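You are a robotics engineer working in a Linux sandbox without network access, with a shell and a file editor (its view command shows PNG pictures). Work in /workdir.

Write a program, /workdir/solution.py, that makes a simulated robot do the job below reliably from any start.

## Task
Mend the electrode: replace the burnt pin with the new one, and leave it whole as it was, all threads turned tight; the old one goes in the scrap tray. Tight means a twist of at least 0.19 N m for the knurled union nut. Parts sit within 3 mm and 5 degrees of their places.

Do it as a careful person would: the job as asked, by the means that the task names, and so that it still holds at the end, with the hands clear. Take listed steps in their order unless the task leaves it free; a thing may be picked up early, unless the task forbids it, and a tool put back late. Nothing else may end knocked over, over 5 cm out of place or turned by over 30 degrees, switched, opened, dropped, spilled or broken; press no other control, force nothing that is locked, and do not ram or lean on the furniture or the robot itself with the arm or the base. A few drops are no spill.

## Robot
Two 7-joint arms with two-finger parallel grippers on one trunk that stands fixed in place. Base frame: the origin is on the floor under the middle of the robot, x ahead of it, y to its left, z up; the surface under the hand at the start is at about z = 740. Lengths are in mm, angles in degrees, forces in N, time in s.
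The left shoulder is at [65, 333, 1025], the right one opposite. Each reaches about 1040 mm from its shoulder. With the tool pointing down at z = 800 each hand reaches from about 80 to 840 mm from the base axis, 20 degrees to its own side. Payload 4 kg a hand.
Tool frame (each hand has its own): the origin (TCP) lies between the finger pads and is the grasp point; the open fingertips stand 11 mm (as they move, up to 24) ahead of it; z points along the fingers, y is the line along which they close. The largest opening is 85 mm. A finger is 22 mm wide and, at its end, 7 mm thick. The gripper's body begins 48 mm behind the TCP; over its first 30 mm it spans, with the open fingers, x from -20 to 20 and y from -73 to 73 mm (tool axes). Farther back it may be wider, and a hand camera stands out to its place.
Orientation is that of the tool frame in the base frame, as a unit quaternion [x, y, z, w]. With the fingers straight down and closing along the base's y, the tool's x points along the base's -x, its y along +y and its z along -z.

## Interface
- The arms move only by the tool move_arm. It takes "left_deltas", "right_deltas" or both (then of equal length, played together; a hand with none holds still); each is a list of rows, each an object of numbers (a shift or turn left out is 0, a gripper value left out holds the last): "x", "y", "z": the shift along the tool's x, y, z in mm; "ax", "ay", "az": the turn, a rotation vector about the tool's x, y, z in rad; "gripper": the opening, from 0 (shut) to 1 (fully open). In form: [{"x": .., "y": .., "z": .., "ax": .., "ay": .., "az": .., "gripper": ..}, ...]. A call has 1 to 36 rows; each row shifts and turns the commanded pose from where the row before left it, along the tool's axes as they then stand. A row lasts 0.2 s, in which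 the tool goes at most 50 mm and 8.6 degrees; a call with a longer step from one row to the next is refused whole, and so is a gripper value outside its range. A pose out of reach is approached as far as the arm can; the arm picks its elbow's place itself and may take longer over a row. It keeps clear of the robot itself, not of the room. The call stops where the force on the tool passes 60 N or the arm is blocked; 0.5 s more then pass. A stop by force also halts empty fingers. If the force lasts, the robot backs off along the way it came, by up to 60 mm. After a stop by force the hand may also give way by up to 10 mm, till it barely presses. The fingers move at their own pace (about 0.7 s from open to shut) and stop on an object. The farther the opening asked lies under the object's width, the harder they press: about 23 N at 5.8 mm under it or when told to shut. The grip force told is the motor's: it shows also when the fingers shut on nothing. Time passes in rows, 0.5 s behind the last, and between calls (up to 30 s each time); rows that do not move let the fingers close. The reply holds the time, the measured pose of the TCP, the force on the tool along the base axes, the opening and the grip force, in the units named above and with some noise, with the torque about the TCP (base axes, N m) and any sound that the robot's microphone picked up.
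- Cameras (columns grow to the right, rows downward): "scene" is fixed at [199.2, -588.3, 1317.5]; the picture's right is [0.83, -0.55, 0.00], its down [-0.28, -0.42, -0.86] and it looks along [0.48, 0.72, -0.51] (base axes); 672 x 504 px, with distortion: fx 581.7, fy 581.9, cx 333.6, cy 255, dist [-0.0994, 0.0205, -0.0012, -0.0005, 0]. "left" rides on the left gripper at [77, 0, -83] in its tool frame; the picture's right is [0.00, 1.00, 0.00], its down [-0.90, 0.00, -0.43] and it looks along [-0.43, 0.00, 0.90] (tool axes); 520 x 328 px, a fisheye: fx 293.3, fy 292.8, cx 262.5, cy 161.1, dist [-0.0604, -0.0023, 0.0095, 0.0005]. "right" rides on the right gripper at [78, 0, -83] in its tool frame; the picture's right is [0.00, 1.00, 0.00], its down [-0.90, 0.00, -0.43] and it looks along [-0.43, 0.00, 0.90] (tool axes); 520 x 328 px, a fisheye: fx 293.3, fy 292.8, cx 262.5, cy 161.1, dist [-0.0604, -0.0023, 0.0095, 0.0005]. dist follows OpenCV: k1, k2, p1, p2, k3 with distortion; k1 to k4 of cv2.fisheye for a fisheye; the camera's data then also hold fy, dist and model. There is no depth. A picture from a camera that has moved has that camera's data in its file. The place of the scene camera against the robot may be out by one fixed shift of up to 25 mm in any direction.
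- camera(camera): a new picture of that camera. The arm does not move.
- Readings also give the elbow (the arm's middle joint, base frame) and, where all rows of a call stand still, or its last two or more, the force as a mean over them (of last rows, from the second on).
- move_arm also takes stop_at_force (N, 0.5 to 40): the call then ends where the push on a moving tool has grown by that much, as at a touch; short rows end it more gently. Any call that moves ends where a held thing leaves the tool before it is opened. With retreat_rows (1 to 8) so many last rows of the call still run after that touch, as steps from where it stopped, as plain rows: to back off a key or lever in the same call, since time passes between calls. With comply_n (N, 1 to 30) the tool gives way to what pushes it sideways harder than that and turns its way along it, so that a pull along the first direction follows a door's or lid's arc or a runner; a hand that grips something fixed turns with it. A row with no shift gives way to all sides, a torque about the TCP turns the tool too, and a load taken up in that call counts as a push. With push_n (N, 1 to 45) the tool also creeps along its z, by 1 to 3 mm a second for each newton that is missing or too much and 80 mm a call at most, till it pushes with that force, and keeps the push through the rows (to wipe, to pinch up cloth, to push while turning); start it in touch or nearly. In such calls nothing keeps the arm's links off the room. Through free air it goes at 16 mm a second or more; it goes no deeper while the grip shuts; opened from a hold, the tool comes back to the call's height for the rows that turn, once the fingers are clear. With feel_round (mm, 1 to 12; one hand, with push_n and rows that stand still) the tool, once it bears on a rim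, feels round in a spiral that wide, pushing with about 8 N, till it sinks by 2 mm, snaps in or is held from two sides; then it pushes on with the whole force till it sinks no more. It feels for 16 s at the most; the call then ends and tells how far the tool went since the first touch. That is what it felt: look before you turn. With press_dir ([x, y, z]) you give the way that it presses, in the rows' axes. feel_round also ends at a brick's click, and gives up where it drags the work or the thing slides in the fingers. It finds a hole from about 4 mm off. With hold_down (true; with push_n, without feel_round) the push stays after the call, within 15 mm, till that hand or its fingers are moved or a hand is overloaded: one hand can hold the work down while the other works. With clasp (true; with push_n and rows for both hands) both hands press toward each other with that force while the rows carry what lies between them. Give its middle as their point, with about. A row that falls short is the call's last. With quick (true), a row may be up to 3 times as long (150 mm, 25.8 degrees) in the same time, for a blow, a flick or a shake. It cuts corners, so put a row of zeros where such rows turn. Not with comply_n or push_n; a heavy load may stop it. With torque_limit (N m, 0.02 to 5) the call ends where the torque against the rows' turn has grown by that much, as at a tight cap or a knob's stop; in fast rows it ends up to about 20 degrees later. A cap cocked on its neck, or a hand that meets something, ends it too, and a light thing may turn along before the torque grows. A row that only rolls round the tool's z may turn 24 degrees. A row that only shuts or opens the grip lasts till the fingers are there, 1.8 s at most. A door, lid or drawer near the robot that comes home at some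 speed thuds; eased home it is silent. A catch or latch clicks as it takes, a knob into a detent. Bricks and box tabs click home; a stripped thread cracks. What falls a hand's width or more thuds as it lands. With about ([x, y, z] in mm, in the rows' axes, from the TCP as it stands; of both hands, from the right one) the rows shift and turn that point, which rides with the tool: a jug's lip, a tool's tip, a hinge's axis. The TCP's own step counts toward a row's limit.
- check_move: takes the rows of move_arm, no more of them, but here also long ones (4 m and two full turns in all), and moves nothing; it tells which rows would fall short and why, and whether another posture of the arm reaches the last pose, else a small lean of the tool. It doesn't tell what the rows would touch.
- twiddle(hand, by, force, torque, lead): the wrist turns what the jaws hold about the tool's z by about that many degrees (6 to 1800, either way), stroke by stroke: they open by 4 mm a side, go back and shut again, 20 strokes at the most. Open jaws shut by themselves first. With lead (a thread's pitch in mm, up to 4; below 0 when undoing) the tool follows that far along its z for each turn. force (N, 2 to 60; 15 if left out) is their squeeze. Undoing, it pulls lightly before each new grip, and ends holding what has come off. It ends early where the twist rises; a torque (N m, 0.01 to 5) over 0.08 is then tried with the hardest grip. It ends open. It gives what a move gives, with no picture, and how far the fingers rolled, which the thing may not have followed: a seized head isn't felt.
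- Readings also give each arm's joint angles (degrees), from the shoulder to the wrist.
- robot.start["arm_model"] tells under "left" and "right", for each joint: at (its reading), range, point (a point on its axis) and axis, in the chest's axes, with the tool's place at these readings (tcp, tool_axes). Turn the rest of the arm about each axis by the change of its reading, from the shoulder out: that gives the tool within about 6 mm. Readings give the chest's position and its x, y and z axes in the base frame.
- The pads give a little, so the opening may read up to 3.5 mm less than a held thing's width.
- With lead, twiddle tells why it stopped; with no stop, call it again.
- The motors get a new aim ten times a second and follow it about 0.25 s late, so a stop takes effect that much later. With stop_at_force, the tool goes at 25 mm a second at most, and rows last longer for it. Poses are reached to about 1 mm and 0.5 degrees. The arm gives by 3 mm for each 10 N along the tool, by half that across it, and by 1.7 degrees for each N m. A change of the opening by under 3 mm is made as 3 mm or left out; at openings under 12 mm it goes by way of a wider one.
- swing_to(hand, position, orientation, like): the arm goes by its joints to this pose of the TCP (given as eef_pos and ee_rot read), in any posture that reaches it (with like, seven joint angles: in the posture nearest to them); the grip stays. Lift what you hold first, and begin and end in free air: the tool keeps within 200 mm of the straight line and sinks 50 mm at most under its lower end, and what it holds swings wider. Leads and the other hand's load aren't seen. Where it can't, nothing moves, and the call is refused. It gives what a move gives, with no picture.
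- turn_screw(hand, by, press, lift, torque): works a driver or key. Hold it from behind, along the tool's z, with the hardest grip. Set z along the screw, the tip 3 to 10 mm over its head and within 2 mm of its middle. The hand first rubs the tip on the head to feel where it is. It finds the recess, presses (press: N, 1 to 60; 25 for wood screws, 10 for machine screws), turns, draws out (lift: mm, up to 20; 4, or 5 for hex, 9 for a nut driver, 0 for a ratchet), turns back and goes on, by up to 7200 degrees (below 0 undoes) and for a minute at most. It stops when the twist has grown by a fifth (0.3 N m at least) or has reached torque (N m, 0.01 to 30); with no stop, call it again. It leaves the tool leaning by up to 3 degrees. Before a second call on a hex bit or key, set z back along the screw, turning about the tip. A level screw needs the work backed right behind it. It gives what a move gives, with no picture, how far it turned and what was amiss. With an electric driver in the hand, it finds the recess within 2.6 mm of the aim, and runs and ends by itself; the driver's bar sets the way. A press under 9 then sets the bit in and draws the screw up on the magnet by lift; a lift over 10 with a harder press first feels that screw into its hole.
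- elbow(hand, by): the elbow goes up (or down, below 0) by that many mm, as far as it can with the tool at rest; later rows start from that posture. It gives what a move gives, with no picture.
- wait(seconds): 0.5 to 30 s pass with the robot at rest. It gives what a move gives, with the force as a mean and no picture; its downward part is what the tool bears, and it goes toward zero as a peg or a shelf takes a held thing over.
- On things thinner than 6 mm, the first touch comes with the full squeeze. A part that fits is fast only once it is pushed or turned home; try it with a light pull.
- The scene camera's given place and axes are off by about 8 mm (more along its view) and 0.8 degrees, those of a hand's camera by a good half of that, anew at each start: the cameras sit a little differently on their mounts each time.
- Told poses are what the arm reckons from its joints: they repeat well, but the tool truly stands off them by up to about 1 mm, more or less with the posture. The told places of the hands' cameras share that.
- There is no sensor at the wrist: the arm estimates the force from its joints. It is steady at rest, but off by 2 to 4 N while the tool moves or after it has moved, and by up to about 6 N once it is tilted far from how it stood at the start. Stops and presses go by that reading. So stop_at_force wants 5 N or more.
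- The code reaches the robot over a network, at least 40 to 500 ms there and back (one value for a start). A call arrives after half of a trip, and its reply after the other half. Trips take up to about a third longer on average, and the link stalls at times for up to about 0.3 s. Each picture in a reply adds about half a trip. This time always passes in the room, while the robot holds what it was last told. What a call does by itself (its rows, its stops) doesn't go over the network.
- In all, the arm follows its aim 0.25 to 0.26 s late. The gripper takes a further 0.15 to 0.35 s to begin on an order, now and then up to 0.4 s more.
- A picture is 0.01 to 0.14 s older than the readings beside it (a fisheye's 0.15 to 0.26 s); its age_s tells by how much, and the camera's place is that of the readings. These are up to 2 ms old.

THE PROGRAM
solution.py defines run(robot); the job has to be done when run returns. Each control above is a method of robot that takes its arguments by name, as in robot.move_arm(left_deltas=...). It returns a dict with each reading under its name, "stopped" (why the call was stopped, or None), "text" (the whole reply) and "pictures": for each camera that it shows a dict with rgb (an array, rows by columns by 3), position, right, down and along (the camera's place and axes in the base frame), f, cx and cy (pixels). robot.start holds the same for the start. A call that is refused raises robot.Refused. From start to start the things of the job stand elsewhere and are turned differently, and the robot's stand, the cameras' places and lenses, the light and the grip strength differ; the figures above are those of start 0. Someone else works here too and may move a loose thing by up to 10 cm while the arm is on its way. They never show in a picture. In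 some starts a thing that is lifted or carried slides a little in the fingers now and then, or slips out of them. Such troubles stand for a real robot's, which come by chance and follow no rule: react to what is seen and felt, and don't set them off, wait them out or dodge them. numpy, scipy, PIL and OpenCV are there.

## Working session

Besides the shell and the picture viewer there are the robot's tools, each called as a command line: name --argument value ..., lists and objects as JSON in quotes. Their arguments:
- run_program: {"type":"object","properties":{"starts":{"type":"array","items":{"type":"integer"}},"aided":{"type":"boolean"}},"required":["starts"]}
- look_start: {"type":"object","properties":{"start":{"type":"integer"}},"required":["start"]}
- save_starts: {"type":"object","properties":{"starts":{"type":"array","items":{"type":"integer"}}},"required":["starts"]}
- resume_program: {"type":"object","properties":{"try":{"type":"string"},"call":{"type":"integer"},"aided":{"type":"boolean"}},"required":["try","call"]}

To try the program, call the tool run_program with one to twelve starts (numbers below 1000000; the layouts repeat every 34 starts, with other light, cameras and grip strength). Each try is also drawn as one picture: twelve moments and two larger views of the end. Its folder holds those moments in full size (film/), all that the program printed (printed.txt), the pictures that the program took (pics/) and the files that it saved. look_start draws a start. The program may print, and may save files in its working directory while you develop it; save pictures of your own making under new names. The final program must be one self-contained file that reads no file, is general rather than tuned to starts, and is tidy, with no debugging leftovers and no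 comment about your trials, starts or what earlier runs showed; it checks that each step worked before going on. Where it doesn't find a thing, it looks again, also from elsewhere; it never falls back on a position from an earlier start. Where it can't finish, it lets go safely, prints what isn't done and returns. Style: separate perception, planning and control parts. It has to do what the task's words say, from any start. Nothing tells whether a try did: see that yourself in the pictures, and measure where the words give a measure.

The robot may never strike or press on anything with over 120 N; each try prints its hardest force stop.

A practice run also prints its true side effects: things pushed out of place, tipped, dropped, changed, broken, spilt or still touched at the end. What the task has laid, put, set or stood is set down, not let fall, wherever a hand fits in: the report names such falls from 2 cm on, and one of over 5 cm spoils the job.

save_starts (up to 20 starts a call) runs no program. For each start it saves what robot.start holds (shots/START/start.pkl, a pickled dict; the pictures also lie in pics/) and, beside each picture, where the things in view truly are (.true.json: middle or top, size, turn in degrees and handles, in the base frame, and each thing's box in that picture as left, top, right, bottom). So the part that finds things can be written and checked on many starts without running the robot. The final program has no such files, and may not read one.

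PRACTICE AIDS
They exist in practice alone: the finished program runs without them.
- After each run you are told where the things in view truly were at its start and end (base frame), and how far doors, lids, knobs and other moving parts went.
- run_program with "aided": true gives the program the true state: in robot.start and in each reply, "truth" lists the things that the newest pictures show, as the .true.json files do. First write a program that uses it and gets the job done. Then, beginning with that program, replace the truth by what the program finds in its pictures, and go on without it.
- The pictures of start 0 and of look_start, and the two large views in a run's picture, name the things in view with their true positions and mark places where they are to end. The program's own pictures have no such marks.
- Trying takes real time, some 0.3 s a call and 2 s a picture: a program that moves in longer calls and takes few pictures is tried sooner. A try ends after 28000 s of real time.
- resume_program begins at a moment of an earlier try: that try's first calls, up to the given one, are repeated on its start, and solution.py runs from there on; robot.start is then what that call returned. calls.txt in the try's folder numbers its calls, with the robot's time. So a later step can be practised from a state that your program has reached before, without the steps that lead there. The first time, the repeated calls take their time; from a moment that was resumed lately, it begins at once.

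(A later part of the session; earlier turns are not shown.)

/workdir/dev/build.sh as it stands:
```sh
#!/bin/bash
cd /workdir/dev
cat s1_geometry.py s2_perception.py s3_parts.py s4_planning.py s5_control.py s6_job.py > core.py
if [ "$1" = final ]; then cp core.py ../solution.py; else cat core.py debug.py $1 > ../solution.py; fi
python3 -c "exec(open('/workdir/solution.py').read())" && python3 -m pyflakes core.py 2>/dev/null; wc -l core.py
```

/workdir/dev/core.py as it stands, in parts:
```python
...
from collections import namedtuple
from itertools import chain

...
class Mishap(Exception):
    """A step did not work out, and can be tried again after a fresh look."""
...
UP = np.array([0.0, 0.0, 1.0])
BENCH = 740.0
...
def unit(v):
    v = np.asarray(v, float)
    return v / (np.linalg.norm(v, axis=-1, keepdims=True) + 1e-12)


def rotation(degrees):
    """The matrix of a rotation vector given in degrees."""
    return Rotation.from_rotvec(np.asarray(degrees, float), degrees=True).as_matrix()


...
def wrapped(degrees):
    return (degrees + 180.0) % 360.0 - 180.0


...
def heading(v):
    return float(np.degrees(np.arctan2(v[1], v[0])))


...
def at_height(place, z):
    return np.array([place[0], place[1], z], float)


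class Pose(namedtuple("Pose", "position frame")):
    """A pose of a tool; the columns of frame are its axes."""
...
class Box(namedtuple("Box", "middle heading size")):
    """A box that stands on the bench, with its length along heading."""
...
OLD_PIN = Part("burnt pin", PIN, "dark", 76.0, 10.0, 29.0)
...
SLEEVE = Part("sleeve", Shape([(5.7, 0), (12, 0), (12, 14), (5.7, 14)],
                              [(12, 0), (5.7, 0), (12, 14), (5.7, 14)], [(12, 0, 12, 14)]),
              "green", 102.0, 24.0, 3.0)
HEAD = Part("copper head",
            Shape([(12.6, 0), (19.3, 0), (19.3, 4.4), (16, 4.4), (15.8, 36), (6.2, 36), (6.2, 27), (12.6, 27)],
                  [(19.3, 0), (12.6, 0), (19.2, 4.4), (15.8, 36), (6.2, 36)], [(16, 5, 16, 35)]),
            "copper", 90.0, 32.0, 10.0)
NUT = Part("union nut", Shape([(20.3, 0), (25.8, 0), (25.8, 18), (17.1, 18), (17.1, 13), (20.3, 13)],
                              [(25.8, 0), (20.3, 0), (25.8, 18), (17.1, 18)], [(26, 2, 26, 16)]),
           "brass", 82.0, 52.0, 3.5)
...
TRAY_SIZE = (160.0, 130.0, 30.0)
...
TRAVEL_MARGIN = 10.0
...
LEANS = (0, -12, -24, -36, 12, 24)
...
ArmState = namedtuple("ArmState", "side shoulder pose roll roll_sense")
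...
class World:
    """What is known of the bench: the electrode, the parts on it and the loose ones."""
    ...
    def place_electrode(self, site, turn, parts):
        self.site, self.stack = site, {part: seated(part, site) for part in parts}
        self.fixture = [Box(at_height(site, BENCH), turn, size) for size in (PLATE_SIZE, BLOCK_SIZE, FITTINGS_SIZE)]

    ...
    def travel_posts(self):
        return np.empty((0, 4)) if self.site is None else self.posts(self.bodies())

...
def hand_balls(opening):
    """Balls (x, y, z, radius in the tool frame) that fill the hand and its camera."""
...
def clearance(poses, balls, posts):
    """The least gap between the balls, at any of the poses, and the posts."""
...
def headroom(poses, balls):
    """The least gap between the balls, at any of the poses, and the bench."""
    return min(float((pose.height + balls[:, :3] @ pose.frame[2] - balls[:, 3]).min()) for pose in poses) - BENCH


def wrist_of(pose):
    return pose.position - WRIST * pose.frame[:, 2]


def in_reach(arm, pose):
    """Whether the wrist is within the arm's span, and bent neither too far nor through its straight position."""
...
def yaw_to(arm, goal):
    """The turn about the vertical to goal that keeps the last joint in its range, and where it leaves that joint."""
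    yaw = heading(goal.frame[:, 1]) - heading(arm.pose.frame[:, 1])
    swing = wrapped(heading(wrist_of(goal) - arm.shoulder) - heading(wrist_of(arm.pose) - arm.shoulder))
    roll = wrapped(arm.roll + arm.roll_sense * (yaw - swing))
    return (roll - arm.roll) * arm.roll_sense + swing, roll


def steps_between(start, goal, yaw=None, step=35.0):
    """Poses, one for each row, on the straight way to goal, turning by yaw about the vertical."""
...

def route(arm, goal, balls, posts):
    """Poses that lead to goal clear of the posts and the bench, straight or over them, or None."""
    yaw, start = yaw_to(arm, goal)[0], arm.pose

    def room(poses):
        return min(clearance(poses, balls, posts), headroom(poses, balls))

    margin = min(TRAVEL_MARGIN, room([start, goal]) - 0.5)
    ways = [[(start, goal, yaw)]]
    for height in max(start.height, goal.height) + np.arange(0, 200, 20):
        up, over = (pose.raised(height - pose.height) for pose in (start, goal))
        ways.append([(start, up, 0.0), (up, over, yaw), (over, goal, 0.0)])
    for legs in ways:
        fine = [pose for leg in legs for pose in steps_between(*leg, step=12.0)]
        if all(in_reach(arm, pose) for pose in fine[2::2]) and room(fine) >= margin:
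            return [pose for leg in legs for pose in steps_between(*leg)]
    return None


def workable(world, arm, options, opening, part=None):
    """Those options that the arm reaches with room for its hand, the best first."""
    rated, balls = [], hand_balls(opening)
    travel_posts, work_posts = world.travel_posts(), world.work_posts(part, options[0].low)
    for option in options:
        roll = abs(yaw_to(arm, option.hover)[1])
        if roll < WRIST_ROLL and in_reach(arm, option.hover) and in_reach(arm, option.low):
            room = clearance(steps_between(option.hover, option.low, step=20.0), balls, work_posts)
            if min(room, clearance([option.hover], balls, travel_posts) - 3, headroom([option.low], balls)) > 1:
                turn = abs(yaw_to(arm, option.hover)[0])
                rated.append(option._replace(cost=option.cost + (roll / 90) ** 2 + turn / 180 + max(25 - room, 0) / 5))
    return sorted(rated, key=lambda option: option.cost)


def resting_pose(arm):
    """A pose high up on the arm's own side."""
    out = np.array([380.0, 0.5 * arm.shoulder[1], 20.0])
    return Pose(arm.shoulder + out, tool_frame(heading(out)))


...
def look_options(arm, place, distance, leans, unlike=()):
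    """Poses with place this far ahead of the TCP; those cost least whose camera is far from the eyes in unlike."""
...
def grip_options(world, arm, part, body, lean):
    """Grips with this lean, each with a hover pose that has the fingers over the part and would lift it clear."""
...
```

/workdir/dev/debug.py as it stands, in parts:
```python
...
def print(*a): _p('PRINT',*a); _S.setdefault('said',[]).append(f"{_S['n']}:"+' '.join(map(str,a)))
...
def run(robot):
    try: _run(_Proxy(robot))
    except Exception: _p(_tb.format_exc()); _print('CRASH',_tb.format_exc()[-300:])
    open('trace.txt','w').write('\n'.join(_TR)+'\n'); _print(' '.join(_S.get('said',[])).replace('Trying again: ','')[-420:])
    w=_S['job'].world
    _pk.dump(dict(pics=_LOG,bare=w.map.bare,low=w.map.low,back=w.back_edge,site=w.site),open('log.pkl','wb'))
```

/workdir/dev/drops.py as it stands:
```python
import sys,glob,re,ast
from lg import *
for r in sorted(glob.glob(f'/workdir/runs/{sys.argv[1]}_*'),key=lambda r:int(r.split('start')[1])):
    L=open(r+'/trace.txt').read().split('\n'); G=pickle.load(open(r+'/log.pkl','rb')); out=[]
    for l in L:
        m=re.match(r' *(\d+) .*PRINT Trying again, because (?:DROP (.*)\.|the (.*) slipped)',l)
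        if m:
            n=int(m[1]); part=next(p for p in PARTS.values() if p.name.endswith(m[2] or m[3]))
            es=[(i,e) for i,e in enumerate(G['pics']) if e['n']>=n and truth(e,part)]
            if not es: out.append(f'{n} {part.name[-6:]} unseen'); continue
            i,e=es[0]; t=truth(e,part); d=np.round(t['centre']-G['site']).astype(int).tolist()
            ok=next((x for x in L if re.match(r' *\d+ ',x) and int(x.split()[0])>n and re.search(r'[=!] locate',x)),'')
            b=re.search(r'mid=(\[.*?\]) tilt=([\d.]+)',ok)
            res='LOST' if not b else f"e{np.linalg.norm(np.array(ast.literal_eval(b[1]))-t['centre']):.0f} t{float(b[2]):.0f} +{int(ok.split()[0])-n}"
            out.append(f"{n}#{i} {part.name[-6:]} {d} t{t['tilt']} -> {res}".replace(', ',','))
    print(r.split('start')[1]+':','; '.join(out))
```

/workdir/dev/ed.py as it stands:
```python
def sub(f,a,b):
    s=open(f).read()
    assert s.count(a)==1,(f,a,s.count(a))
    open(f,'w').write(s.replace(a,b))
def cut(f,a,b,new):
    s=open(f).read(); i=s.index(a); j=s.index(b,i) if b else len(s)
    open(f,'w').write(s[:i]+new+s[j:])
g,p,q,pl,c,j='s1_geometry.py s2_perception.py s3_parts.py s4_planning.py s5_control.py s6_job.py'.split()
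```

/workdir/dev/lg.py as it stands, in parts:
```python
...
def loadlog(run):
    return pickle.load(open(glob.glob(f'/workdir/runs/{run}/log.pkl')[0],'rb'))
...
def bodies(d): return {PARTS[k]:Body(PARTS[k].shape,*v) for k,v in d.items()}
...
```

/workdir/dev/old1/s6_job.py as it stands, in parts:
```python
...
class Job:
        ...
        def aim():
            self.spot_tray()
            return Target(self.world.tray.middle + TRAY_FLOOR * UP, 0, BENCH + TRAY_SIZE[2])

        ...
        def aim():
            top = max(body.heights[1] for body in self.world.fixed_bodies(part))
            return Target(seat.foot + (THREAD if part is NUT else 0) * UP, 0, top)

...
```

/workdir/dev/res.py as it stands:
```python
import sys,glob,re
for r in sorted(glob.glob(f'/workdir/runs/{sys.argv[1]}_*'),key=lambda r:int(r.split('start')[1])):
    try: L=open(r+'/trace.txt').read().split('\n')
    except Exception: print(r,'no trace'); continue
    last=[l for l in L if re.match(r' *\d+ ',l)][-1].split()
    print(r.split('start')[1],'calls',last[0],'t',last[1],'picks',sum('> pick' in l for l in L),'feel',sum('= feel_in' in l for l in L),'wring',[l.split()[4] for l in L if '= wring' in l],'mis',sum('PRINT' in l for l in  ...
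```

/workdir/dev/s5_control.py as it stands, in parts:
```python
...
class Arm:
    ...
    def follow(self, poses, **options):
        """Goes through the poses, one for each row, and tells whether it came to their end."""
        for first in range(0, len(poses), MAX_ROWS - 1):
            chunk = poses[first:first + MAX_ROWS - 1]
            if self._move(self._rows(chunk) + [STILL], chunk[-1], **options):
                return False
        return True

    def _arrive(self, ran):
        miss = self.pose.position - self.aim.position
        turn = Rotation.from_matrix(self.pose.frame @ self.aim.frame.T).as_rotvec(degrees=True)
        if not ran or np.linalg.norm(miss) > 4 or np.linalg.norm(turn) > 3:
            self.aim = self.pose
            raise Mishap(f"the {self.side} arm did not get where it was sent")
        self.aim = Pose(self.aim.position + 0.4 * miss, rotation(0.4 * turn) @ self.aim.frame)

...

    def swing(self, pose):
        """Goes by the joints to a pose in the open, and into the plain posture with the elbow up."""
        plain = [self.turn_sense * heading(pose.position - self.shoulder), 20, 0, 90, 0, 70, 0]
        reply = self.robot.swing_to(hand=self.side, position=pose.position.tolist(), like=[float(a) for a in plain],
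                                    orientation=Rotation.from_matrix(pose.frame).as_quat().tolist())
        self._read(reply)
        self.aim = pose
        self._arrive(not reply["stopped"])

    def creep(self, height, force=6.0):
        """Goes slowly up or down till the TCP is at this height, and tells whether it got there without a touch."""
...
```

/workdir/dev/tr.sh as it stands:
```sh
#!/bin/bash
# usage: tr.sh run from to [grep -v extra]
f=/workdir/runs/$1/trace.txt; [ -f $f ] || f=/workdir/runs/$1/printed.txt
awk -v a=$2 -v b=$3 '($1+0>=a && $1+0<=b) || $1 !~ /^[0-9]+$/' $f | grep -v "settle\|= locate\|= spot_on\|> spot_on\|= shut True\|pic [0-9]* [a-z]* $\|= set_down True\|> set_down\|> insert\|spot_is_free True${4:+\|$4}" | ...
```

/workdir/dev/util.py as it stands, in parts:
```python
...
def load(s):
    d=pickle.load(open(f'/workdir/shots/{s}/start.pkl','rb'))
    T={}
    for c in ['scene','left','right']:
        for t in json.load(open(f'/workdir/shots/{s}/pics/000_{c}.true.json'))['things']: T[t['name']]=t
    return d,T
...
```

```bash
cd /workdir/dev; cat > /tmp/e.py <<'EOF'
from ed import *
sub(g,"from itertools import chain","from itertools import chain, product")
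cut(pl,"def route(arm, goal, balls, posts):","def workable(",'''def route(arm, goal, balls, posts):
    """Poses that lead to goal clear of the posts and the bench, or None.

    The way is straight, or else higher up and, where the arm is stretched, nearer to the shoulder."""
    yaw, start = yaw_to(arm, goal)[0], arm.pose

    def room(poses):
        return min(clearance(poses, balls, posts), headroom(poses, balls))

    def drawn(pose, rise, back):
        inward = unit(at_height(arm.shoulder - pose.position, 0))
        return Pose(at_height(pose.position, max(start.height, goal.height) + rise) + back * inward, pose.frame)

    margin = min(TRAVEL_MARGIN, room([start, goal]) - 0.5)
    ways = [[(start, goal, yaw)]]
    for detour in sorted(product(range(0, 200, 20), (0, 50, 120, 200)), key=sum):
        up, over = drawn(start, *detour), drawn(goal, *detour)
        ways.append([(start, up, 0.0), (up, over, yaw), (over, goal, 0.0)])
    for legs in ways:
        fine = [pose for leg in legs for pose in steps_between(*leg, step=12.0)]
        if all(in_reach(arm, pose) for pose in fine[2::2]) and room(fine) >= margin:
            return [pose for leg in legs for pose in steps_between(*leg)]
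    return None


''')
cut(c,"    def _arrive(self, ran):","    def swing(",'''    def _arrived(self):
        """Whether the hand is where it was sent; the aim is then trued by what the arm reads."""
        miss = self.pose.position - self.aim.position
        turn = Rotation.from_matrix(self.pose.frame @ self.aim.frame.T).as_rotvec(degrees=True)
        near = np.linalg.norm(miss) < 4 and np.linalg.norm(turn) < 3
        self.aim = Pose(self.aim.position + 0.4 * miss, rotation(0.4 * turn) @ self.aim.frame) if near else self.pose
        return near

    def travel(self, poses):
        """Goes through free air, and makes sure that it has arrived."""
        self.resting = False
        for _ in range(2):
            if not self.follow(poses):
                break
            if self._arrived():
                return
            poses = steps_between(self.aim, poses[-1])
        raise Mishap(f"the {self.side} arm did not get where it was sent")

''')
sub(c,'''        self.aim = pose
        self._arrive(not reply["stopped"])
''','''        self.aim = pose
        if not self._arrived():
            raise Mishap(f"the {self.side} arm did not get where it was sent")
''')
sub('debug.py',"back=w.back_edge,site=w.site)","back=w.back_edge,site=w.site,tray=None if w.tray is None else tuple(w.tray),turn=w.fixture[0].heading if w.fixture else None,arms={a.side:(a.shoulder,a.roll_sense) for a in _S['job'].arms})")
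EOF
python3 /tmp/e.py; ./build.sh
cat >> lg.py <<'EOF'
def world_of(G,e=None,tray=None):
    w=World(); w.map.bare=G['bare']; w.map.low=G['low']; w.back_edge=G['back']
    w.place_electrode(G['site'],G.get('turn') or 90,[OLD_PIN,SLEEVE,HEAD,NUT])
    if G.get('tray'): w.tray=Box(*G['tray'])
    else:
        t=next(t for x in G['pics'] for t in x['truth'] if 'tray' in t['name']); w.tray=Box(at_height(t.get('centre',t.get('top')),BENCH),t['yaw'],TRAY_SIZE)
    if e is not None: w.stack=bodies(e['stack']); w.loose=bodies(e['loose'])
    return w
SH={'left':np.array([65.,333,1025]),'right':np.array([65.,-333,1025])}
def state(side,pose=None,roll=None):
    a=ArmState(side,SH[side],None,0,-1.0)
    pose=pose or resting_pose(a)
    if roll is None: roll=-wrapped(heading(pose.frame[:,0])-heading(wrist_of(pose)-a.shoulder))
    return a._replace(pose=pose,roll=roll)
EOF
cat > t16.py <<'EOF'
from lg import *
import sys,time
rng=np.random.default_rng(0)
for run in sys.argv[1:]:
    G=loadlog(run); w=world_of(G); side='left' if w.site[1]>0 else 'right'
    a=state(side); n=bad=0; t=time.time()
    views=[o for lean in (24,12,0,-15,-30) for o in workable(w,a,look_options(a,w.site+105*UP,100,(lean,)),70)]
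    grips=[o for lean in LEANS for o in workable(w,a,grip_options(w,a,HEAD,w.stack[HEAD],lean),50,HEAD)]
    far=[o for x in (450,720) for y in (-160,160,480) for o in workable(w,a,look_options(a,np.array([x,y,BENCH]),300,(-25,0)),70)]
    allo=views+grips+far; posts=w.travel_posts()
    for k in range(150):
        o1=allo[rng.integers(len(allo))]; o2=(views+grips)[rng.integers(len(views+grips))]
        if k%2: o1,o2=o2,o1
        s=state(side,o1.hover); r=route(s,o2.hover,hand_balls(50),posts); n+=1
        if r is None: bad+=1; print('  none',o1.hover.position.round(),round(o1.hover.camera_side),o2.hover.position.round(),round(o2.hover.camera_side),round(yaw_to(s,o2.hover)[0]))
    print(run,w.site.round(),len(views),len(grips),len(far),bad,n,round((time.time()-t)/n,2))
EOF
python3 - <<'EOF'
import pickle,numpy as np
d=pickle.load(open('/workdir/shots/0/start.pkl','rb')); m=d['arm_model']
for s in m: print(s,-np.sign(np.array(m[s]['axis'][6])@np.array(m[s]['tool_axes'][2])))
EOF
python3 t16.py 013_start3 013_start11 013_start13 013_start5
```

```text
1617 core.py
left -1.0
right 1.0
  none [690.  49. 943.] -164 [673.  86. 936.] 116 280
  none [688.  46. 946.] -124 [ 450. -160. 1040.] 8 132
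  none [690.  49. 945.] -24 [689.  47. 945.] -124 -100
  none [690.  49. 943.] -84 [673.  86. 936.] 116 200
  none [681.  68. 942.] 116 [667.  15. 936.] -124 -240
  none [667.  15. 936.] -124 [690.  51. 945.] -64 60
  none [661.  77. 936.] 136 [690.  49. 945.] -4 -140
  none [688.  46. 946.] -124 [ 450.  160. 1040.] 136 260
  none [687.  47. 946.] -144 [690.  53. 946.] 96 240
  none [ 450. -160. 1040.] -152 [690.  53. 946.] 96 248
  none [662.   8. 931.] 56 [657.  25. 936.] -144 -200
  none [691.  53. 946.] 76 [ 651.  -54. 1012.] -57 -133
  none [687.  48. 946.] 16 [690.  49. 945.] 96 80
  none [690.  49. 945.] 16 [688.  52. 946.] 136 120
  none [691.  53. 946.] 76 [690.  49. 945.] -144 -220
  none [690.  49. 943.] -84 [691.  51. 945.] 76 160
  none [691.  53. 946.] 76 [690.  49. 945.] -164 -240
  none [676.  28. 941.] 56 [690.  49. 943.] -164 -220
  none [686.  89. 936.] 96 [686.  49. 946.] 176 -280
  none [667.  15. 936.] -124 [689.  49. 945.] -4 120
  none [687.  48. 946.] -164 [690.  56. 945.] -84 80
  none [651.  38. 936.] -164 [691.  51. 945.] 76 240
013_start3 [690.  49. 740.] 49 55 103 22 150 0.02
  none [689.  51. 946.] -84 [666.  18. 937.] -124 -40
  none [689.  55. 947.] 96 [695.  76. 942.] -104 -200
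  none [665.  62. 942.] -24 [666.  18. 937.] -124 -100
  none [685.  51. 947.] 176 [ 450. -160. 1040.] 28 212
  none [689.  51. 946.] -44 [669.  46. 943.] -164 -120
  none [ 535.  -66. 1012.] -132 [690.  55. 947.] 76 208
  none [689.  51. 944.] 116 [ 593. -167. 1012.] 3 -113
  none [648.  54. 937.] 176 [689.  51. 946.] -24 160
  none [ 691.  -36. 1012.] -77 [660.  80. 937.] 136 213
  none [689.  51. 944.] -84 [677.  34. 943.] -124 -40
  none [687.  48. 947.] 56 [689.  51. 946.] 96 40
  none [ 651.  -54. 1012.] -57 [687.  51. 946.] 176 -127
  none [689.  51. 946.] 16 [694.  71. 943.] 76 60
  none [689.  51. 944.] 96 [672.  39. 943.] -144 -240
  none [687.  55. 947.] 116 [689.  51. 944.] -44 -160
  none [689.  51. 944.] 116 [687.  50. 946.] -144 -260
  none [687.  51. 946.] 176 [687.  55. 947.] 116 300
  none [685.  92. 937.] 96 [687.  50. 946.] -144 -240
  none [682.  49. 946.] 16 [689.  51. 944.] 116 100
  none [699.  91. 937.] 76 [678.  74. 942.] -64 -140
  none [689.  53. 946.] 76 [689.  51. 944.] -144 -220
  none [689.  51. 944.] 116 [688.  58. 946.] -84 -200
  none [687.  51. 946.] -4 [685.  50. 947.] -164 -160
  none [689.  51. 944.] -24 [688.  50. 946.] -124 -100
  none [689.  53. 946.] -104 [689.  51. 946.] -144 -40
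  none [ 599. -123. 1012.] -17 [689.  51. 946.] -164 -147
  none [687.  51. 946.] -164 [689.  51. 944.] -4 160
013_start11 [689.  51. 741.] 49 55 103 27 150 0.02
  none [685.  49. 946.] -164 [672.  87. 936.] 116 280
  none [689.  50. 945.] 116 [644.  71. 932.] -24 -140
  none [694.  70. 943.] 76 [ 691.  -36. 1012.] -77 -153
  none [685.  44. 946.] 56 [666.  17. 936.] -124 -180
  none [685.  52. 946.] -24 [689.  50. 945.] 96 120
  none [649.  53. 936.] 176 [689.  50. 944.] 116 300
  none [668.  52. 943.] 176 [674.  65. 943.] 136 320
  none [685.  52. 946.] -24 [689.  50. 944.] -144 -120
  none [687.  50. 946.] -164 [689.  57. 946.] -84 80
  none [689.  50. 945.] -44 [688.  49. 946.] -144 -100
  none [686.  56. 946.] -64 [690.  52. 946.] 76 140
  none [702.  99. 932.] -104 [694.  70. 943.] 76 180
  none [687.  47. 946.] -124 [688.  49. 946.] 56 180
  none [699.  89. 936.] 76 [689.  50. 945.] -164 -240
  none [686.  53. 946.] 136 [689.  50. 945.] -24 -160
  none [691.  57. 946.] -104 [687.  50. 946.] -164 -60
  none [688.  52. 946.] 116 [689.  50. 945.] -84 -200
  none [675.  29. 942.] 56 [689.  50. 945.] 116 60
  none [649.  21. 932.] 36 [689.  50. 944.] 96 60
  none [689.  50. 944.] -164 [690.  52. 946.] -104 60
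  none [686.  48. 946.] 36 [685.  49. 946.] -164 -200
013_start13 [689.  50. 740.] 49 55 103 21 150 0.02
  none [637. 102. 945.] 138 [619. 100. 942.] 178 -320
  none [636.  98. 945.] -162 [639. 103. 945.] 98 260
  none [638.  96. 945.] -122 [656. 112. 942.] 38 160
  none [639.  95. 945.] -102 [648. 139. 936.] 78 180
  none [648. 139. 936.] 78 [641.  98. 945.] -42 -120
  none [619. 100. 942.] 178 [638. 103. 945.] 118 300
013_start5 [640.  99. 739.] 62 80 103 6 150 0.02Traceback (most recent call last):
  File "/tmp/e.py", line 1, in <module>
    from ed import *
ModuleNotFoundError: No module named 'ed'
```

```bash
cd /workdir/dev; PYTHONPATH=. python3 /tmp/e.py; ./build.sh; sed -i 's/a=ArmState(side,SH\[side\],None,0,-1.0)/a=ArmState(side,SH[side],None,0,-1.0 if side=="left" else 1.0)/; s/roll=-wrapped(heading(pose.frame/roll=a.roll_sense*wrapped(heading(pose.frame/' lg.py; python3 t16.py 013_start3 013_start11 013_start13 013_start5
```

```text
1630 core.py
013_start3 [690.  49. 740.] 49 55 103 0 150 0.02
013_start11 [689.  51. 741.] 49 55 103 0 150 0.02
013_start13 [689.  50. 740.] 49 55 103 0 150 0.02
013_start5 [640.  99. 739.] 62 80 103 0 150 0.02
```

run_program --starts '[3,11,0,10,12,14,16,18,19,20,21,23]' --aided true

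```text
start 3: the program ran to its end; ended at 705 s after 308 calls; force stops 0; side effects: none; picture: runs/014_start3/film.png
truly, at the start (base frame, mm): new pin middle [550.0, 465.0, 772.0], turned 15.0 degrees; copper head middle [690.0, 50.0, 848.0], turned -90.0 degrees; knurled union nut middle [690.0, 50.0, 831.0], turned -90.0 degrees; tray top [726.0, -288.0, 744.0], turned -118.0 degrees
truly, at the end (base frame, mm): copper head middle [690.0, 51.0, 848.0], turned -111.0 degrees; knurled union nut middle [690.0, 50.0, 831.0], turned 89.0 degrees; burnt pin middle [726.0, -292.0, 776.0], turned -99.0 degrees; tray top [726.0, -288.0, 744.0], turned -118.0 degrees; blue pad middle [670.0, 350.0, 744.0], turned -86.0 degrees
131:Trying again, because the sleeve slipped out of the fingers.

start 11: the program ran to its end; ended at 634 s after 312 calls; force stops 0; side effects: none; picture: runs/014_start11/film.png
truly, at the start (base frame, mm): new pin middle [563.0, 252.0, 772.0], turned -130.0 degrees; copper head middle [690.0, 50.0, 848.0], turned -90.0 degrees; knurled union nut middle [690.0, 50.0, 831.0], turned -90.0 degrees; burnt pin middle [690.0, 50.0, 848.0], turned -90.0 degrees; tray top [771.0, -257.0, 744.0], turned -98.0 degrees
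truly, at the end (base frame, mm): new pin middle [690.0, 50.0, 848.0], turned -143.0 degrees; copper head middle [690.0, 50.0, 848.0], turned -110.0 degrees; knurled union nut middle [690.0, 50.0, 831.0], turned 132.0 degrees; burnt pin middle [773.0, -260.0, 776.0], turned -95.0 degrees; tray top [771.0, -257.0, 744.0], turned -98.0 degrees; blue pad middle [670.0, 350.0, 744.0], turned -86.0 degrees

start 0: the program ran to its end; ended at 607 s after 323 calls; force stops 0; side effects: none; picture: runs/014_start0/film.png
truly, at the start (base frame, mm): new pin middle [616.0, 214.0, 772.0], turned -110.0 degrees; copper head middle [640.0, 100.0, 848.0], turned -90.0 degrees; knurled union nut middle [640.0, 100.0, 831.0], turned -90.0 degrees; burnt pin middle [640.0, 100.0, 848.0], turned -90.0 degrees; tray top [651.0, -235.0, 744.0], turned -89.0 degrees; blue pad middle [620.0, 400.0, 744.0], turned -86.0 degrees
truly, at the end (base frame, mm): new pin middle [640.0, 100.0, 848.0], turned -120.0 degrees; copper head middle [640.0, 100.0, 848.0], turned -97.0 degrees; knurled union nut middle [640.0, 100.0, 831.0], turned -128.0 degrees; burnt pin middle [653.0, -238.0, 776.0], turned -98.0 degrees; tray top [651.0, -235.0, 744.0], turned -89.0 degrees; blue pad middle [620.0, 400.0, 744.0], turned -86.0 degrees

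start 10: the program ran to its end; ended at 613 s after 311 calls; force stops 0; side effects: none; picture: runs/014_start10/film.png
truly, at the start (base frame, mm): new pin middle [523.0, 155.0, 772.0], turned -165.0 degrees; copper head middle [640.0, 100.0, 848.0], turned -90.0 degrees; knurled union nut middle [640.0, 100.0, 831.0], turned -90.0 degrees; burnt pin middle [640.0, 100.0, 848.0], turned -90.0 degrees; tray top [544.0, -112.0, 744.0], turned -79.0 degrees; blue pad middle [620.0, 400.0, 744.0], turned -86.0 degrees; scrap tray middle [544.0, -112.0, 755.0], turned -79.0 degrees
truly, at the end (base frame, mm): copper head middle [640.0, 100.0, 848.0], turned -68.0 degrees; knurled union nut middle [640.0, 100.0, 831.0], turned -108.0 degrees; burnt pin middle [545.0, -113.0, 776.0], turned -112.0 degrees; tray top [544.0, -112.0, 744.0], turned -79.0 degrees; blue pad middle [620.0, 400.0, 744.0], turned -86.0 degrees

start 12: the program ran to its end; ended at 629 s after 342 calls; force stops 0; side effects: none; picture: runs/014_start12/film.png
truly, at the start (base frame, mm): new pin middle [610.0, 168.0, 772.0], turned 111.0 degrees; copper head middle [690.0, -50.0, 848.0], turned -90.0 degrees; knurled union nut middle [690.0, -50.0, 831.0], turned -90.0 degrees; burnt pin middle [690.0, -50.0, 848.0], turned -90.0 degrees; tray top [628.0, -394.0, 744.0], turned -104.0 degrees
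truly, at the end (base frame, mm): new pin middle [690.0, -50.0, 848.0], turned 94.0 degrees; copper head middle [690.0, -50.0, 848.0], turned -94.0 degrees; knurled union nut middle [690.0, -50.0, 831.0], turned -91.0 degrees; burnt pin middle [630.0, -394.0, 776.0], turned 0.0 degrees; tray top [628.0, -394.0, 744.0], turned -104.0 degrees; scrap tray middle [628.0, -394.0, 755.0], turned -104.0 degrees

start 14: the program ran to its end; ended at 679 s after 335 calls; force stops 0; side effects: none; picture: runs/014_start14/film.png
truly, at the start (base frame, mm): new pin middle [533.0, 311.0, 772.0], turned -144.0 degrees; copper head middle [640.0, -100.0, 848.0], turned -90.0 degrees; knurled union nut middle [640.0, -100.0, 831.0], turned -90.0 degrees; burnt pin middle [640.0, -100.0, 848.0], turned -90.0 degrees; tray top [495.0, -322.0, 744.0], turned -63.0 degrees; scrap tray middle [495.0, -322.0, 755.0], turned -63.0 degrees; blue pad middle [620.0, 200.0, 744.0], turned -86.0 degrees
truly, at the end (base frame, mm): new pin middle [640.0, -100.0, 848.0], turned 162.0 degrees; insulating sleeve middle [640.0, -99.0, 849.0], turned -83.0 degrees; copper head middle [640.0, -100.0, 848.0], turned -70.0 degrees; knurled union nut middle [640.0, -100.0, 831.0], turned -154.0 degrees; burnt pin middle [498.0, -321.0, 776.0], turned -87.0 degrees; tray top [495.0, -322.0, 744.0], turned -63.0 degrees; scrap tray middle [495.0, -322.0, 755.0], turned -63.0 degrees
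129:Trying again, because the sleeve slipped out of the fingers.

start 16: the program ran to its end; ended at 597 s after 315 calls; force stops 0; side effects: none; picture: runs/014_start16/film.png
truly, at the start (base frame, mm): new pin middle [585.0, 65.0, 772.0], turned -66.0 degrees; copper head middle [690.0, 150.0, 848.0], turned -90.0 degrees; knurled union nut middle [690.0, 150.0, 831.0], turned -90.0 degrees; burnt pin middle [690.0, 150.0, 848.0], turned -90.0 degrees; tray top [688.0, -161.0, 744.0], turned -71.0 degrees; blue pad middle [670.0, 450.0, 744.0], turned -86.0 degrees
truly, at the end (base frame, mm): copper head middle [690.0, 150.0, 848.0], turned -69.0 degrees; knurled union nut middle [690.0, 150.0, 831.0], turned -122.0 degrees; burnt pin middle [688.0, -164.0, 776.0], turned -91.0 degrees; tray top [688.0, -161.0, 744.0], turned -71.0 degrees; blue pad middle [670.0, 450.0, 744.0], turned -86.0 degrees

start 18: the program ran to its end; ended at 591 s after 307 calls; force stops 0; side effects: none; picture: runs/014_start18/film.png
truly, at the start (base frame, mm): new pin middle [739.0, 288.0, 772.0], turned 66.0 degrees; copper head middle [640.0, 100.0, 848.0], turned -90.0 degrees; knurled union nut middle [640.0, 100.0, 831.0], turned -90.0 degrees; burnt pin middle [640.0, 100.0, 848.0], turned -90.0 degrees; tray top [521.0, -250.0, 744.0], turned -99.0 degrees; scrap tray middle [521.0, -250.0, 755.0], turned -99.0 degrees
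truly, at the end (base frame, mm): new pin middle [640.0, 100.0, 848.0], turned 68.0 degrees; copper head middle [640.0, 101.0, 848.0], turned -91.0 degrees; knurled union nut middle [640.0, 100.0, 831.0], turned -127.0 degrees; burnt pin middle [523.0, -251.0, 776.0], turned -101.0 degrees; tray top [521.0, -250.0, 744.0], turned -99.0 degrees; blue pad middle [620.0, 400.0, 744.0], turned -86.0 degrees; scrap tray middle [521.0, -250.0, 755.0], turned -99.0 degrees

start 19: the program ran to its end; ended at 634 s after 326 calls; force stops 0; side effects: none; picture: runs/014_start19/film.png
truly, at the start (base frame, mm): new pin middle [467.0, 105.0, 772.0], turned -139.0 degrees; copper head middle [640.0, 50.0, 848.0], turned -90.0 degrees; knurled union nut middle [640.0, 50.0, 831.0], turned -90.0 degrees; burnt pin middle [640.0, 50.0, 848.0], turned -90.0 degrees; tray top [498.0, -165.0, 744.0], turned -108.0 degrees; scrap tray middle [498.0, -165.0, 755.0], turned -108.0 degrees; blue pad middle [620.0, 350.0, 744.0], turned -86.0 degrees
truly, at the end (base frame, mm): new pin middle [640.0, 50.0, 848.0], turned -136.0 degrees; copper head middle [640.0, 50.0, 848.0], turned -91.0 degrees; knurled union nut middle [640.0, 50.0, 831.0], turned -125.0 degrees; burnt pin middle [502.0, -167.0, 776.0], turned -93.0 degrees; tray top [498.0, -165.0, 744.0], turned -108.0 degrees; blue pad middle [620.0, 350.0, 744.0], turned -86.0 degrees
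254:Trying again, because the union nut slipped out of the fingers.

start 20: the program ran to its end; ended at 671 s after 318 calls; force stops 0; side effects: none; picture: runs/014_start20/film.png
truly, at the start (base frame, mm): new pin middle [741.0, 176.0, 772.0], turned -45.0 degrees; copper head middle [690.0, 50.0, 848.0], turned -90.0 degrees; knurled union nut middle [690.0, 50.0, 831.0], turned -90.0 degrees; burnt pin middle [690.0, 50.0, 848.0], turned -90.0 degrees; tray top [627.0, -203.0, 744.0], turned -65.0 degrees; scrap tray middle [627.0, -203.0, 755.0], turned -65.0 degrees
truly, at the end (base frame, mm): new pin middle [690.0, 51.0, 848.0], turned -56.0 degrees; copper head middle [690.0, 51.0, 848.0], turned -110.0 degrees; knurled union nut middle [690.0, 50.0, 831.0], turned -171.0 degrees; burnt pin middle [628.0, -205.0, 776.0], turned -89.0 degrees; tray top [627.0, -203.0, 744.0], turned -65.0 degrees; blue pad middle [670.0, 350.0, 744.0], turned -86.0 degrees

start 21: the program ran to its end; ended at 662 s after 315 calls; force stops 0; side effects: none; picture: runs/014_start21/film.png
truly, at the start (base frame, mm): new pin middle [657.0, 271.0, 772.0], turned 165.0 degrees; copper head middle [640.0, 100.0, 848.0], turned -90.0 degrees; knurled union nut middle [640.0, 100.0, 831.0], turned -90.0 degrees; burnt pin middle [640.0, 100.0, 848.0], turned -90.0 degrees; tray top [750.0, -246.0, 744.0], turned -88.0 degrees
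truly, at the end (base frame, mm): copper head middle [640.0, 100.0, 848.0], turned -67.0 degrees; knurled union nut middle [640.0, 100.0, 831.0], turned -167.0 degrees; burnt pin middle [750.0, -248.0, 776.0], turned -99.0 degrees; tray top [750.0, -246.0, 744.0], turned -88.0 degrees; blue pad middle [620.0, 400.0, 744.0], turned -86.0 degrees

start 23: the program ran to its end; ended at 615 s after 324 calls; force stops 0; side effects: none; picture: runs/014_start23/film.png
truly, at the start (base frame, mm): new pin middle [514.0, 185.0, 772.0], turned 125.0 degrees; copper head middle [640.0, -50.0, 848.0], turned -90.0 degrees; knurled union nut middle [640.0, -50.0, 831.0], turned -90.0 degrees; burnt pin middle [640.0, -50.0, 848.0], turned -90.0 degrees; tray top [584.0, -387.0, 744.0], turned -63.0 degrees; scrap tray middle [584.0, -387.0, 755.0], turned -63.0 degrees
truly, at the end (base frame, mm): new pin middle [640.0, -50.0, 848.0], turned 123.0 degrees; copper head middle [640.0, -50.0, 848.0], turned -88.0 degrees; knurled union nut middle [640.0, -50.0, 831.0], turned 130.0 degrees; burnt pin middle [585.0, -385.0, 776.0], turned -82.0 degrees; tray top [584.0, -387.0, 744.0], turned -63.0 degrees; scrap tray middle [584.0, -387.0, 755.0], turned -63.0 degrees; blue pad middle [620.0, 250.0, 744.0], turned -86.0 degrees
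```

```bash
cd /workdir/dev; python3 res.py 014; python3 drops.py 014 | grep "#"; for s in 3 10 16 21; do grep "new pin" ../runs/014_start$s/trace.txt | grep "= locate" | tail -1 | cut -c1-200; done; ./tr.sh 014_start3 126 150; ./tr.sh 014_start14 124 134;  ./tr.sh 014_start19 248 266
```

```text
0 calls 323 t 607.0 picks 8 feel 0 wring ['0.53'] mis 0
3 calls 308 t 705.1 picks 8 feel 0 wring ['0.56'] mis 1
10 calls 311 t 613.3 picks 8 feel 0 wring ['0.53'] mis 0
11 calls 312 t 633.8 picks 8 feel 0 wring ['0.72'] mis 0
12 calls 342 t 628.5 picks 10 feel 0 wring ['0.43'] mis 0
14 calls 335 t 679.1 picks 9 feel 0 wring ['0.39'] mis 1
16 calls 315 t 596.6 picks 8 feel 0 wring ['0.59'] mis 0
18 calls 307 t 590.5 picks 8 feel 0 wring ['0.38'] mis 0
19 calls 326 t 633.5 picks 9 feel 0 wring ['0.45'] mis 1
20 calls 318 t 670.9 picks 8 feel 0 wring ['0.56'] mis 0
21 calls 315 t 661.6 picks 8 feel 1 wring ['0.43'] mis 0
23 calls 324 t 614.5 picks 8 feel 0 wring ['0.54'] mis 0
3: 131#21 sleeve [-109,-111,7] t0 -> e1 t0 +6
14: 129#21 sleeve [1,-1,109] t0 -> e1 t0 +3
19: 254#48 on nut [-118,159,10] t0 -> e2 t0 +6
 127 300.6 = creep True p=[690.4,48.5,925] F=[0.9,-0.1,0.7] T=-0.02 w=24.0 j7=-13.2 
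 127 300.6 > put left sleeve
 129 304.5 | move_arm heard: thud stopped in row 12 (left hand): the held thing left the tool; the commanded pose is now the measured one
 129 304.5 ! reach Mishap the sleeve slipped out of the fingers
 129 304.5 ! put Mishap the sleeve slipped out of the fingers
 129 304.5 > free_hand left
 131 310.6 = creep True p=[560.8,-71.4,930.9] F=[0.5,0.8,-0.6] T=0.00 w=18.0 j7=-8.6 
 131 310.6 PRINT Trying again,because the sleeve slipped out of the fingers.
 131 310.6 > locate sleeve
 133 312.4 = reach O(low=[560.3,-70.9,910] side=-19 lean=-0) left j=[49,53,29,50,-23,80,-8] 
 134 312.4 = find_part [(0.76,B(mid=[580.9,-62.7,747] tilt=0.0 hd=-9))] [('sleeve',[581,-62,747],0,-95.0)]
 136 317.9 = reach O(low=[580.9,-62.7,867] side=103 lean=-0) left j=[54,61,50,50,-42,82,-119] 
 137 317.9 = confirm_loose (0.76,B(mid=[580.9,-62.5,747] tilt=0.0 hd=-58)) [('sleeve',[581,-62,747],0,-95.0)]
 137 317.9 > spot_tray
 139 326.1 = reach O(low=[607.9,-236.2,1011.9] side=-23 lean=-25) left j=[55,59,29,22,-16,77,-21] 
 140 326.1 = find_tray ([727.73,-291.46,740],61.16,(160.00,130.00,30.00)) 
 140 326.1 > locate burnt pin
 142 334.1 = reach O(low=[700.6,88.2,939.4] side=76 lean=24) left j=[17,62,33,31,-53,96,-78] 
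 143 334.1 = find_on_electrode (0.78,B(mid=[690.5,48.8,847.1] tilt=0.0 hd=0)) [('nt pin',[690,50,848],0,-91.0)]
 143 334.1 = plan_carry Carry(right O(low=[688.4,48.4,871.6] side=11 lean=-12) -> ([727.73,-291.46,744],0,800.00)) 
 146 342.5 = swing None p=[438.8,503,1045] F=[0.9,-0.6,-1.3] T=0.08 w=18.0 j7=1.0 
 146 342.5 > pick right burnt pin
 149 349.5 = reach O(low=[688.4,48.4,871.6] side=11 lean=-12) right j=[30,59,-10,35,13,75,-25] 
 125 273.3 = creep True p=[639.2,-98.9,869.2] F=[0.4,1.6,2.5] T=0.07 w=42.4 j7=5.7 
 127 276.5 | move_arm stopped in row 6 (right hand): the held thing left the tool; the commanded pose is now the measured one
 127 276.5 ! creep Mishap the sleeve slipped out of the fingers
 127 276.5 ! pick Mishap the sleeve slipped out of the fingers
 127 276.5 > free_hand right
 129 280.4 = creep True p=[639.5,-98.6,930.2] F=[0.9,0.5,-3] T=-0.07 w=27.6 j7=7.6 
 129 280.4 PRINT Trying again,because the sleeve slipped out of the fingers.
 129 280.4 > locate sleeve
 131 284.1 = reach O(low=[630.9,-59.2,940.7] side=102 lean=24) right j=[29,60,-26,34,43,100,59] 
 132 284.1 = find_on_electrode (0.79,B(mid=[639.4,-98.9,848.7] tilt=0.0 hd=0)) [('sleeve',[640,-100,849],0,-92.0)]
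 132 284.1 = plan_carry Carry(right O(low=[639.4,-98.9,869.7] side=42 lean=-0) -> ([540,-10,740],0,812.00)) 
 132 284.1 > pick right sleeve
 250 462.4 = creep True p=[525.7,209.1,763.6] F=[1.2,0.5,0.2] T=-0.09 w=70.3 j7=-28.5 
 252 467.1 | move_arm stopped in row 9 (left hand): the held thing left the tool; the commanded pose is now the measured one
 252 467.1 ! creep Mishap the union nut slipped out of the fingers
 252 467.1 ! pick Mishap the union nut slipped out of the fingers
 252 467.1 > free_hand left
 254 474.8 = creep True p=[527.1,209.8,928.9] F=[1.1,0.3,-0.4] T=-0.33 w=58.8 j7=-38.1 
 254 474.8 PRINT Trying again,because the union nut slipped out of the fingers.
 254 474.8 > locate union nut
 256 476.6 = reach O(low=[526.7,209.4,910] side=45 lean=-0) left j=[53,47,71,93,-46,74,-19] 
 257 476.6 = find_part [(0.86,B(mid=[525.4,211.5,749] tilt=0.0 hd=27))] [('on nut',[523,210,749],0,-133.0)]
 259 481.9 = reach O(low=[525.4,211.5,869] side=-95 lean=-0) left j=[35,36,34,95,-24,55,102] 
 260 481.9 = confirm_loose (0.84,B(mid=[524.8,211,749] tilt=0.0 hd=-96)) [('on nut',[523,210,749],0,-133.0)]
 260 481.9 = plan_carry Carry(left O(low=[524.8,211,764.3] side=-15 lean=-0) -> ([641.41,50.57,827.04],0,899.54)) 
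 260 481.9 > pick left union nut
 263 486.9 = reach O(low=[524.8,211,764.3] side=-15 lean=-0) left j=[44,49,50,99,-46,54,39] 
 266 491.5 = creep True p=[524.6,210.8,763.5] F=[0.2,-0.6,0.6] T=-0.16 w=70.8 j7=41.9 
```

```bash
cd /workdir/runs; grep -l "slipped" */trace.txt */printed.txt 2>/dev/null | cut -d/ -f1 | sort -u | tr '\n' ' '; echo; ls | sed 's/_start/ /' | awk '{a[$1]=a[$1]" "$2} END{for(k in a) print k,a[k]}' | sort; grep -h "left the tool" */trace.txt | cut -c1-260 | head -20
```

```text
009_start0 011_start24 011_start33 012_start22 013_start1 014_start14 014_start19 014_start3 
003  0
004  0
005  0
006  0
007  0
008  0
009  0
010  0
011  10 12 15 16 17 2 22 24 26 33 4 8
012  15 22 26 8
013  1 11 13 3 5 6 7 9
014  0 10 11 12 14 16 18 19 20 21 23 3
 105  214.6    | move_arm stopped in row 12 (right hand): the held thing left the tool; the commanded pose is now the measured one
 106  224.8    | move_arm stopped in row 9 (left hand): the held thing left the tool; the commanded pose is now the measured one
 127  276.5    | move_arm stopped in row 6 (right hand): the held thing left the tool; the commanded pose is now the measured one
 252  467.1    | move_arm stopped in row 9 (left hand): the held thing left the tool; the commanded pose is now the measured one
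 129  304.5    | move_arm heard: thud stopped in row 12 (left hand): the held thing left the tool; the commanded pose is now the measured one
```

```bash
cd /workdir/dev; for s in 3 10 16 21; do grep "ew pin" ../runs/014_start$s/trace.txt | grep "= locate" | tail -1 | cut -c1-200; done; python3 drops.py 013; python3 - <<'EOF'
from util import *
d,T=load(1)
for k,t in T.items(): print(k,{a:b for a,b in t.items() if a not in('name','box')})
EOF
```

```text
 195  439.0 = locate B(mid=[690.5, 48.8, 848.1] tilt=0.0 hd=0)   [('ew pin', [690.0, 50.0, 848.0], 0, -43.0)]
 190  374.6 = locate B(mid=[639.7, 101.2, 848.1] tilt=0.0 hd=0)   [('ew pin', [640.0, 100.0, 848.0], 0, -166.0)]
 190  361.6 = locate B(mid=[689.9, 149.4, 848.0] tilt=0.0 hd=0)   [('ew pin', [690.0, 150.0, 848.0], 0, -35.0)]
 201  422.9 = locate B(mid=[640.7, 100.3, 848.7] tilt=0.0 hd=0)   [('ew pin', [640.0, 100.0, 848.0], 0, 173.0)]
1: 90#14 on nut [-138,8,9] t0 -> e1 t0 +6; 108#17 r head [0,0,108] t0 -> e0 t0 +3; 123#18 r head [95,-196,18] t96 -> e0 t96 +23; 270#47 r head [141,-195,18] t96 -> e1 t96 +9
3: 106#16 on nut [-147,7,9] t0 -> e1 t0 +11
5: 88#13 on nut [-180,-30,10] t0 -> e1 t0 +6; 187#33 ew pin [0,1,109] t0 -> e1 t0 +3; 255#47 on nut [-181,-31,10] t0 -> e1 t0 +6
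6: 86#13 on nut [0,0,97] t0 -> e1 t0 +3; 138#18 r head [0,0,108] t0 -> e0 t0 +3; 151#19 r head [0,0,108] t0 -> e0 t0 +8; 311#47 r head [-72,-42,18] t96 -> e0 t96 +6
7: 90#14 on nut [-141,-20,9] t0 -> e0 t0 +6; 133 sleeve unseen
9: 86#13 on nut [0,-1,97] t0 -> e1 t0 +3; 106#14 on nut [0,-1,97] t0 -> e1 t0 +8; 135#15 on nut [0,-1,97] t0 -> e1 t0 +3; 201#24 sleeve [-150,114,7] t0 -> e1 t0 +6
11: 84#13 on nut [-130,-20,8] t0 -> e3 t0 +6; 129#21 sleeve [-89,-121,6] t0 -> e1 t0 +6
13: 208#32 nt pin [-2,-5,115] t13 -> e9 t0 +11; 273#41 nt pin [-152,-117,32] t0 -> e1 t0 +12; 331#52 ew pin [-4,155,12] t90 -> e0 t90 +6; 349#55 ew pin [-229,12,12] t90 -> e1 t90 +11; 372#58 ew pin [-261,-3,12] t90 -> e1 t90 +6
new pin {'centre': [556.0, 134.0, 772.0], 'size': [24.0, 24.0, 64.0], 'yaw': 6.0, 'tilt': 0, 'foot_top_z': [740.0, 804.0]}
copper head {'centre': [640.0, 0.0, 848.0], 'size': [39.0, 39.0, 36.0], 'yaw': -90.0, 'tilt': 0, 'foot_top_z': [830.0, 866.0]}
knurled union nut {'centre': [640.0, 0.0, 831.0], 'size': [52.0, 52.0, 18.0], 'yaw': -90.0, 'tilt': 0, 'foot_top_z': [822.0, 840.0]}
burnt pin {'centre': [640.0, 0.0, 848.0], 'size': [24.0, 24.0, 64.0], 'yaw': -90.0, 'tilt': 0, 'foot_top_z': [816.0, 880.0]}
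tray {'top': [521.0, -290.0, 744.0], 'size': [154.0, 124.0], 'yaw': -85.0}
blue pad {'centre': [620.0, 300.0, 744.0], 'size': [90.0, 80.0, 8.0], 'yaw': -86.0, 'tilt': 0, 'foot_top_z': [740.0, 748.0]}
scrap tray {'centre': [521.0, -290.0, 755.0], 'size': [160.0, 130.0, 30.0], 'yaw': -85.0, 'tilt': 0, 'foot_top_z': [740.0, 770.0]}
```

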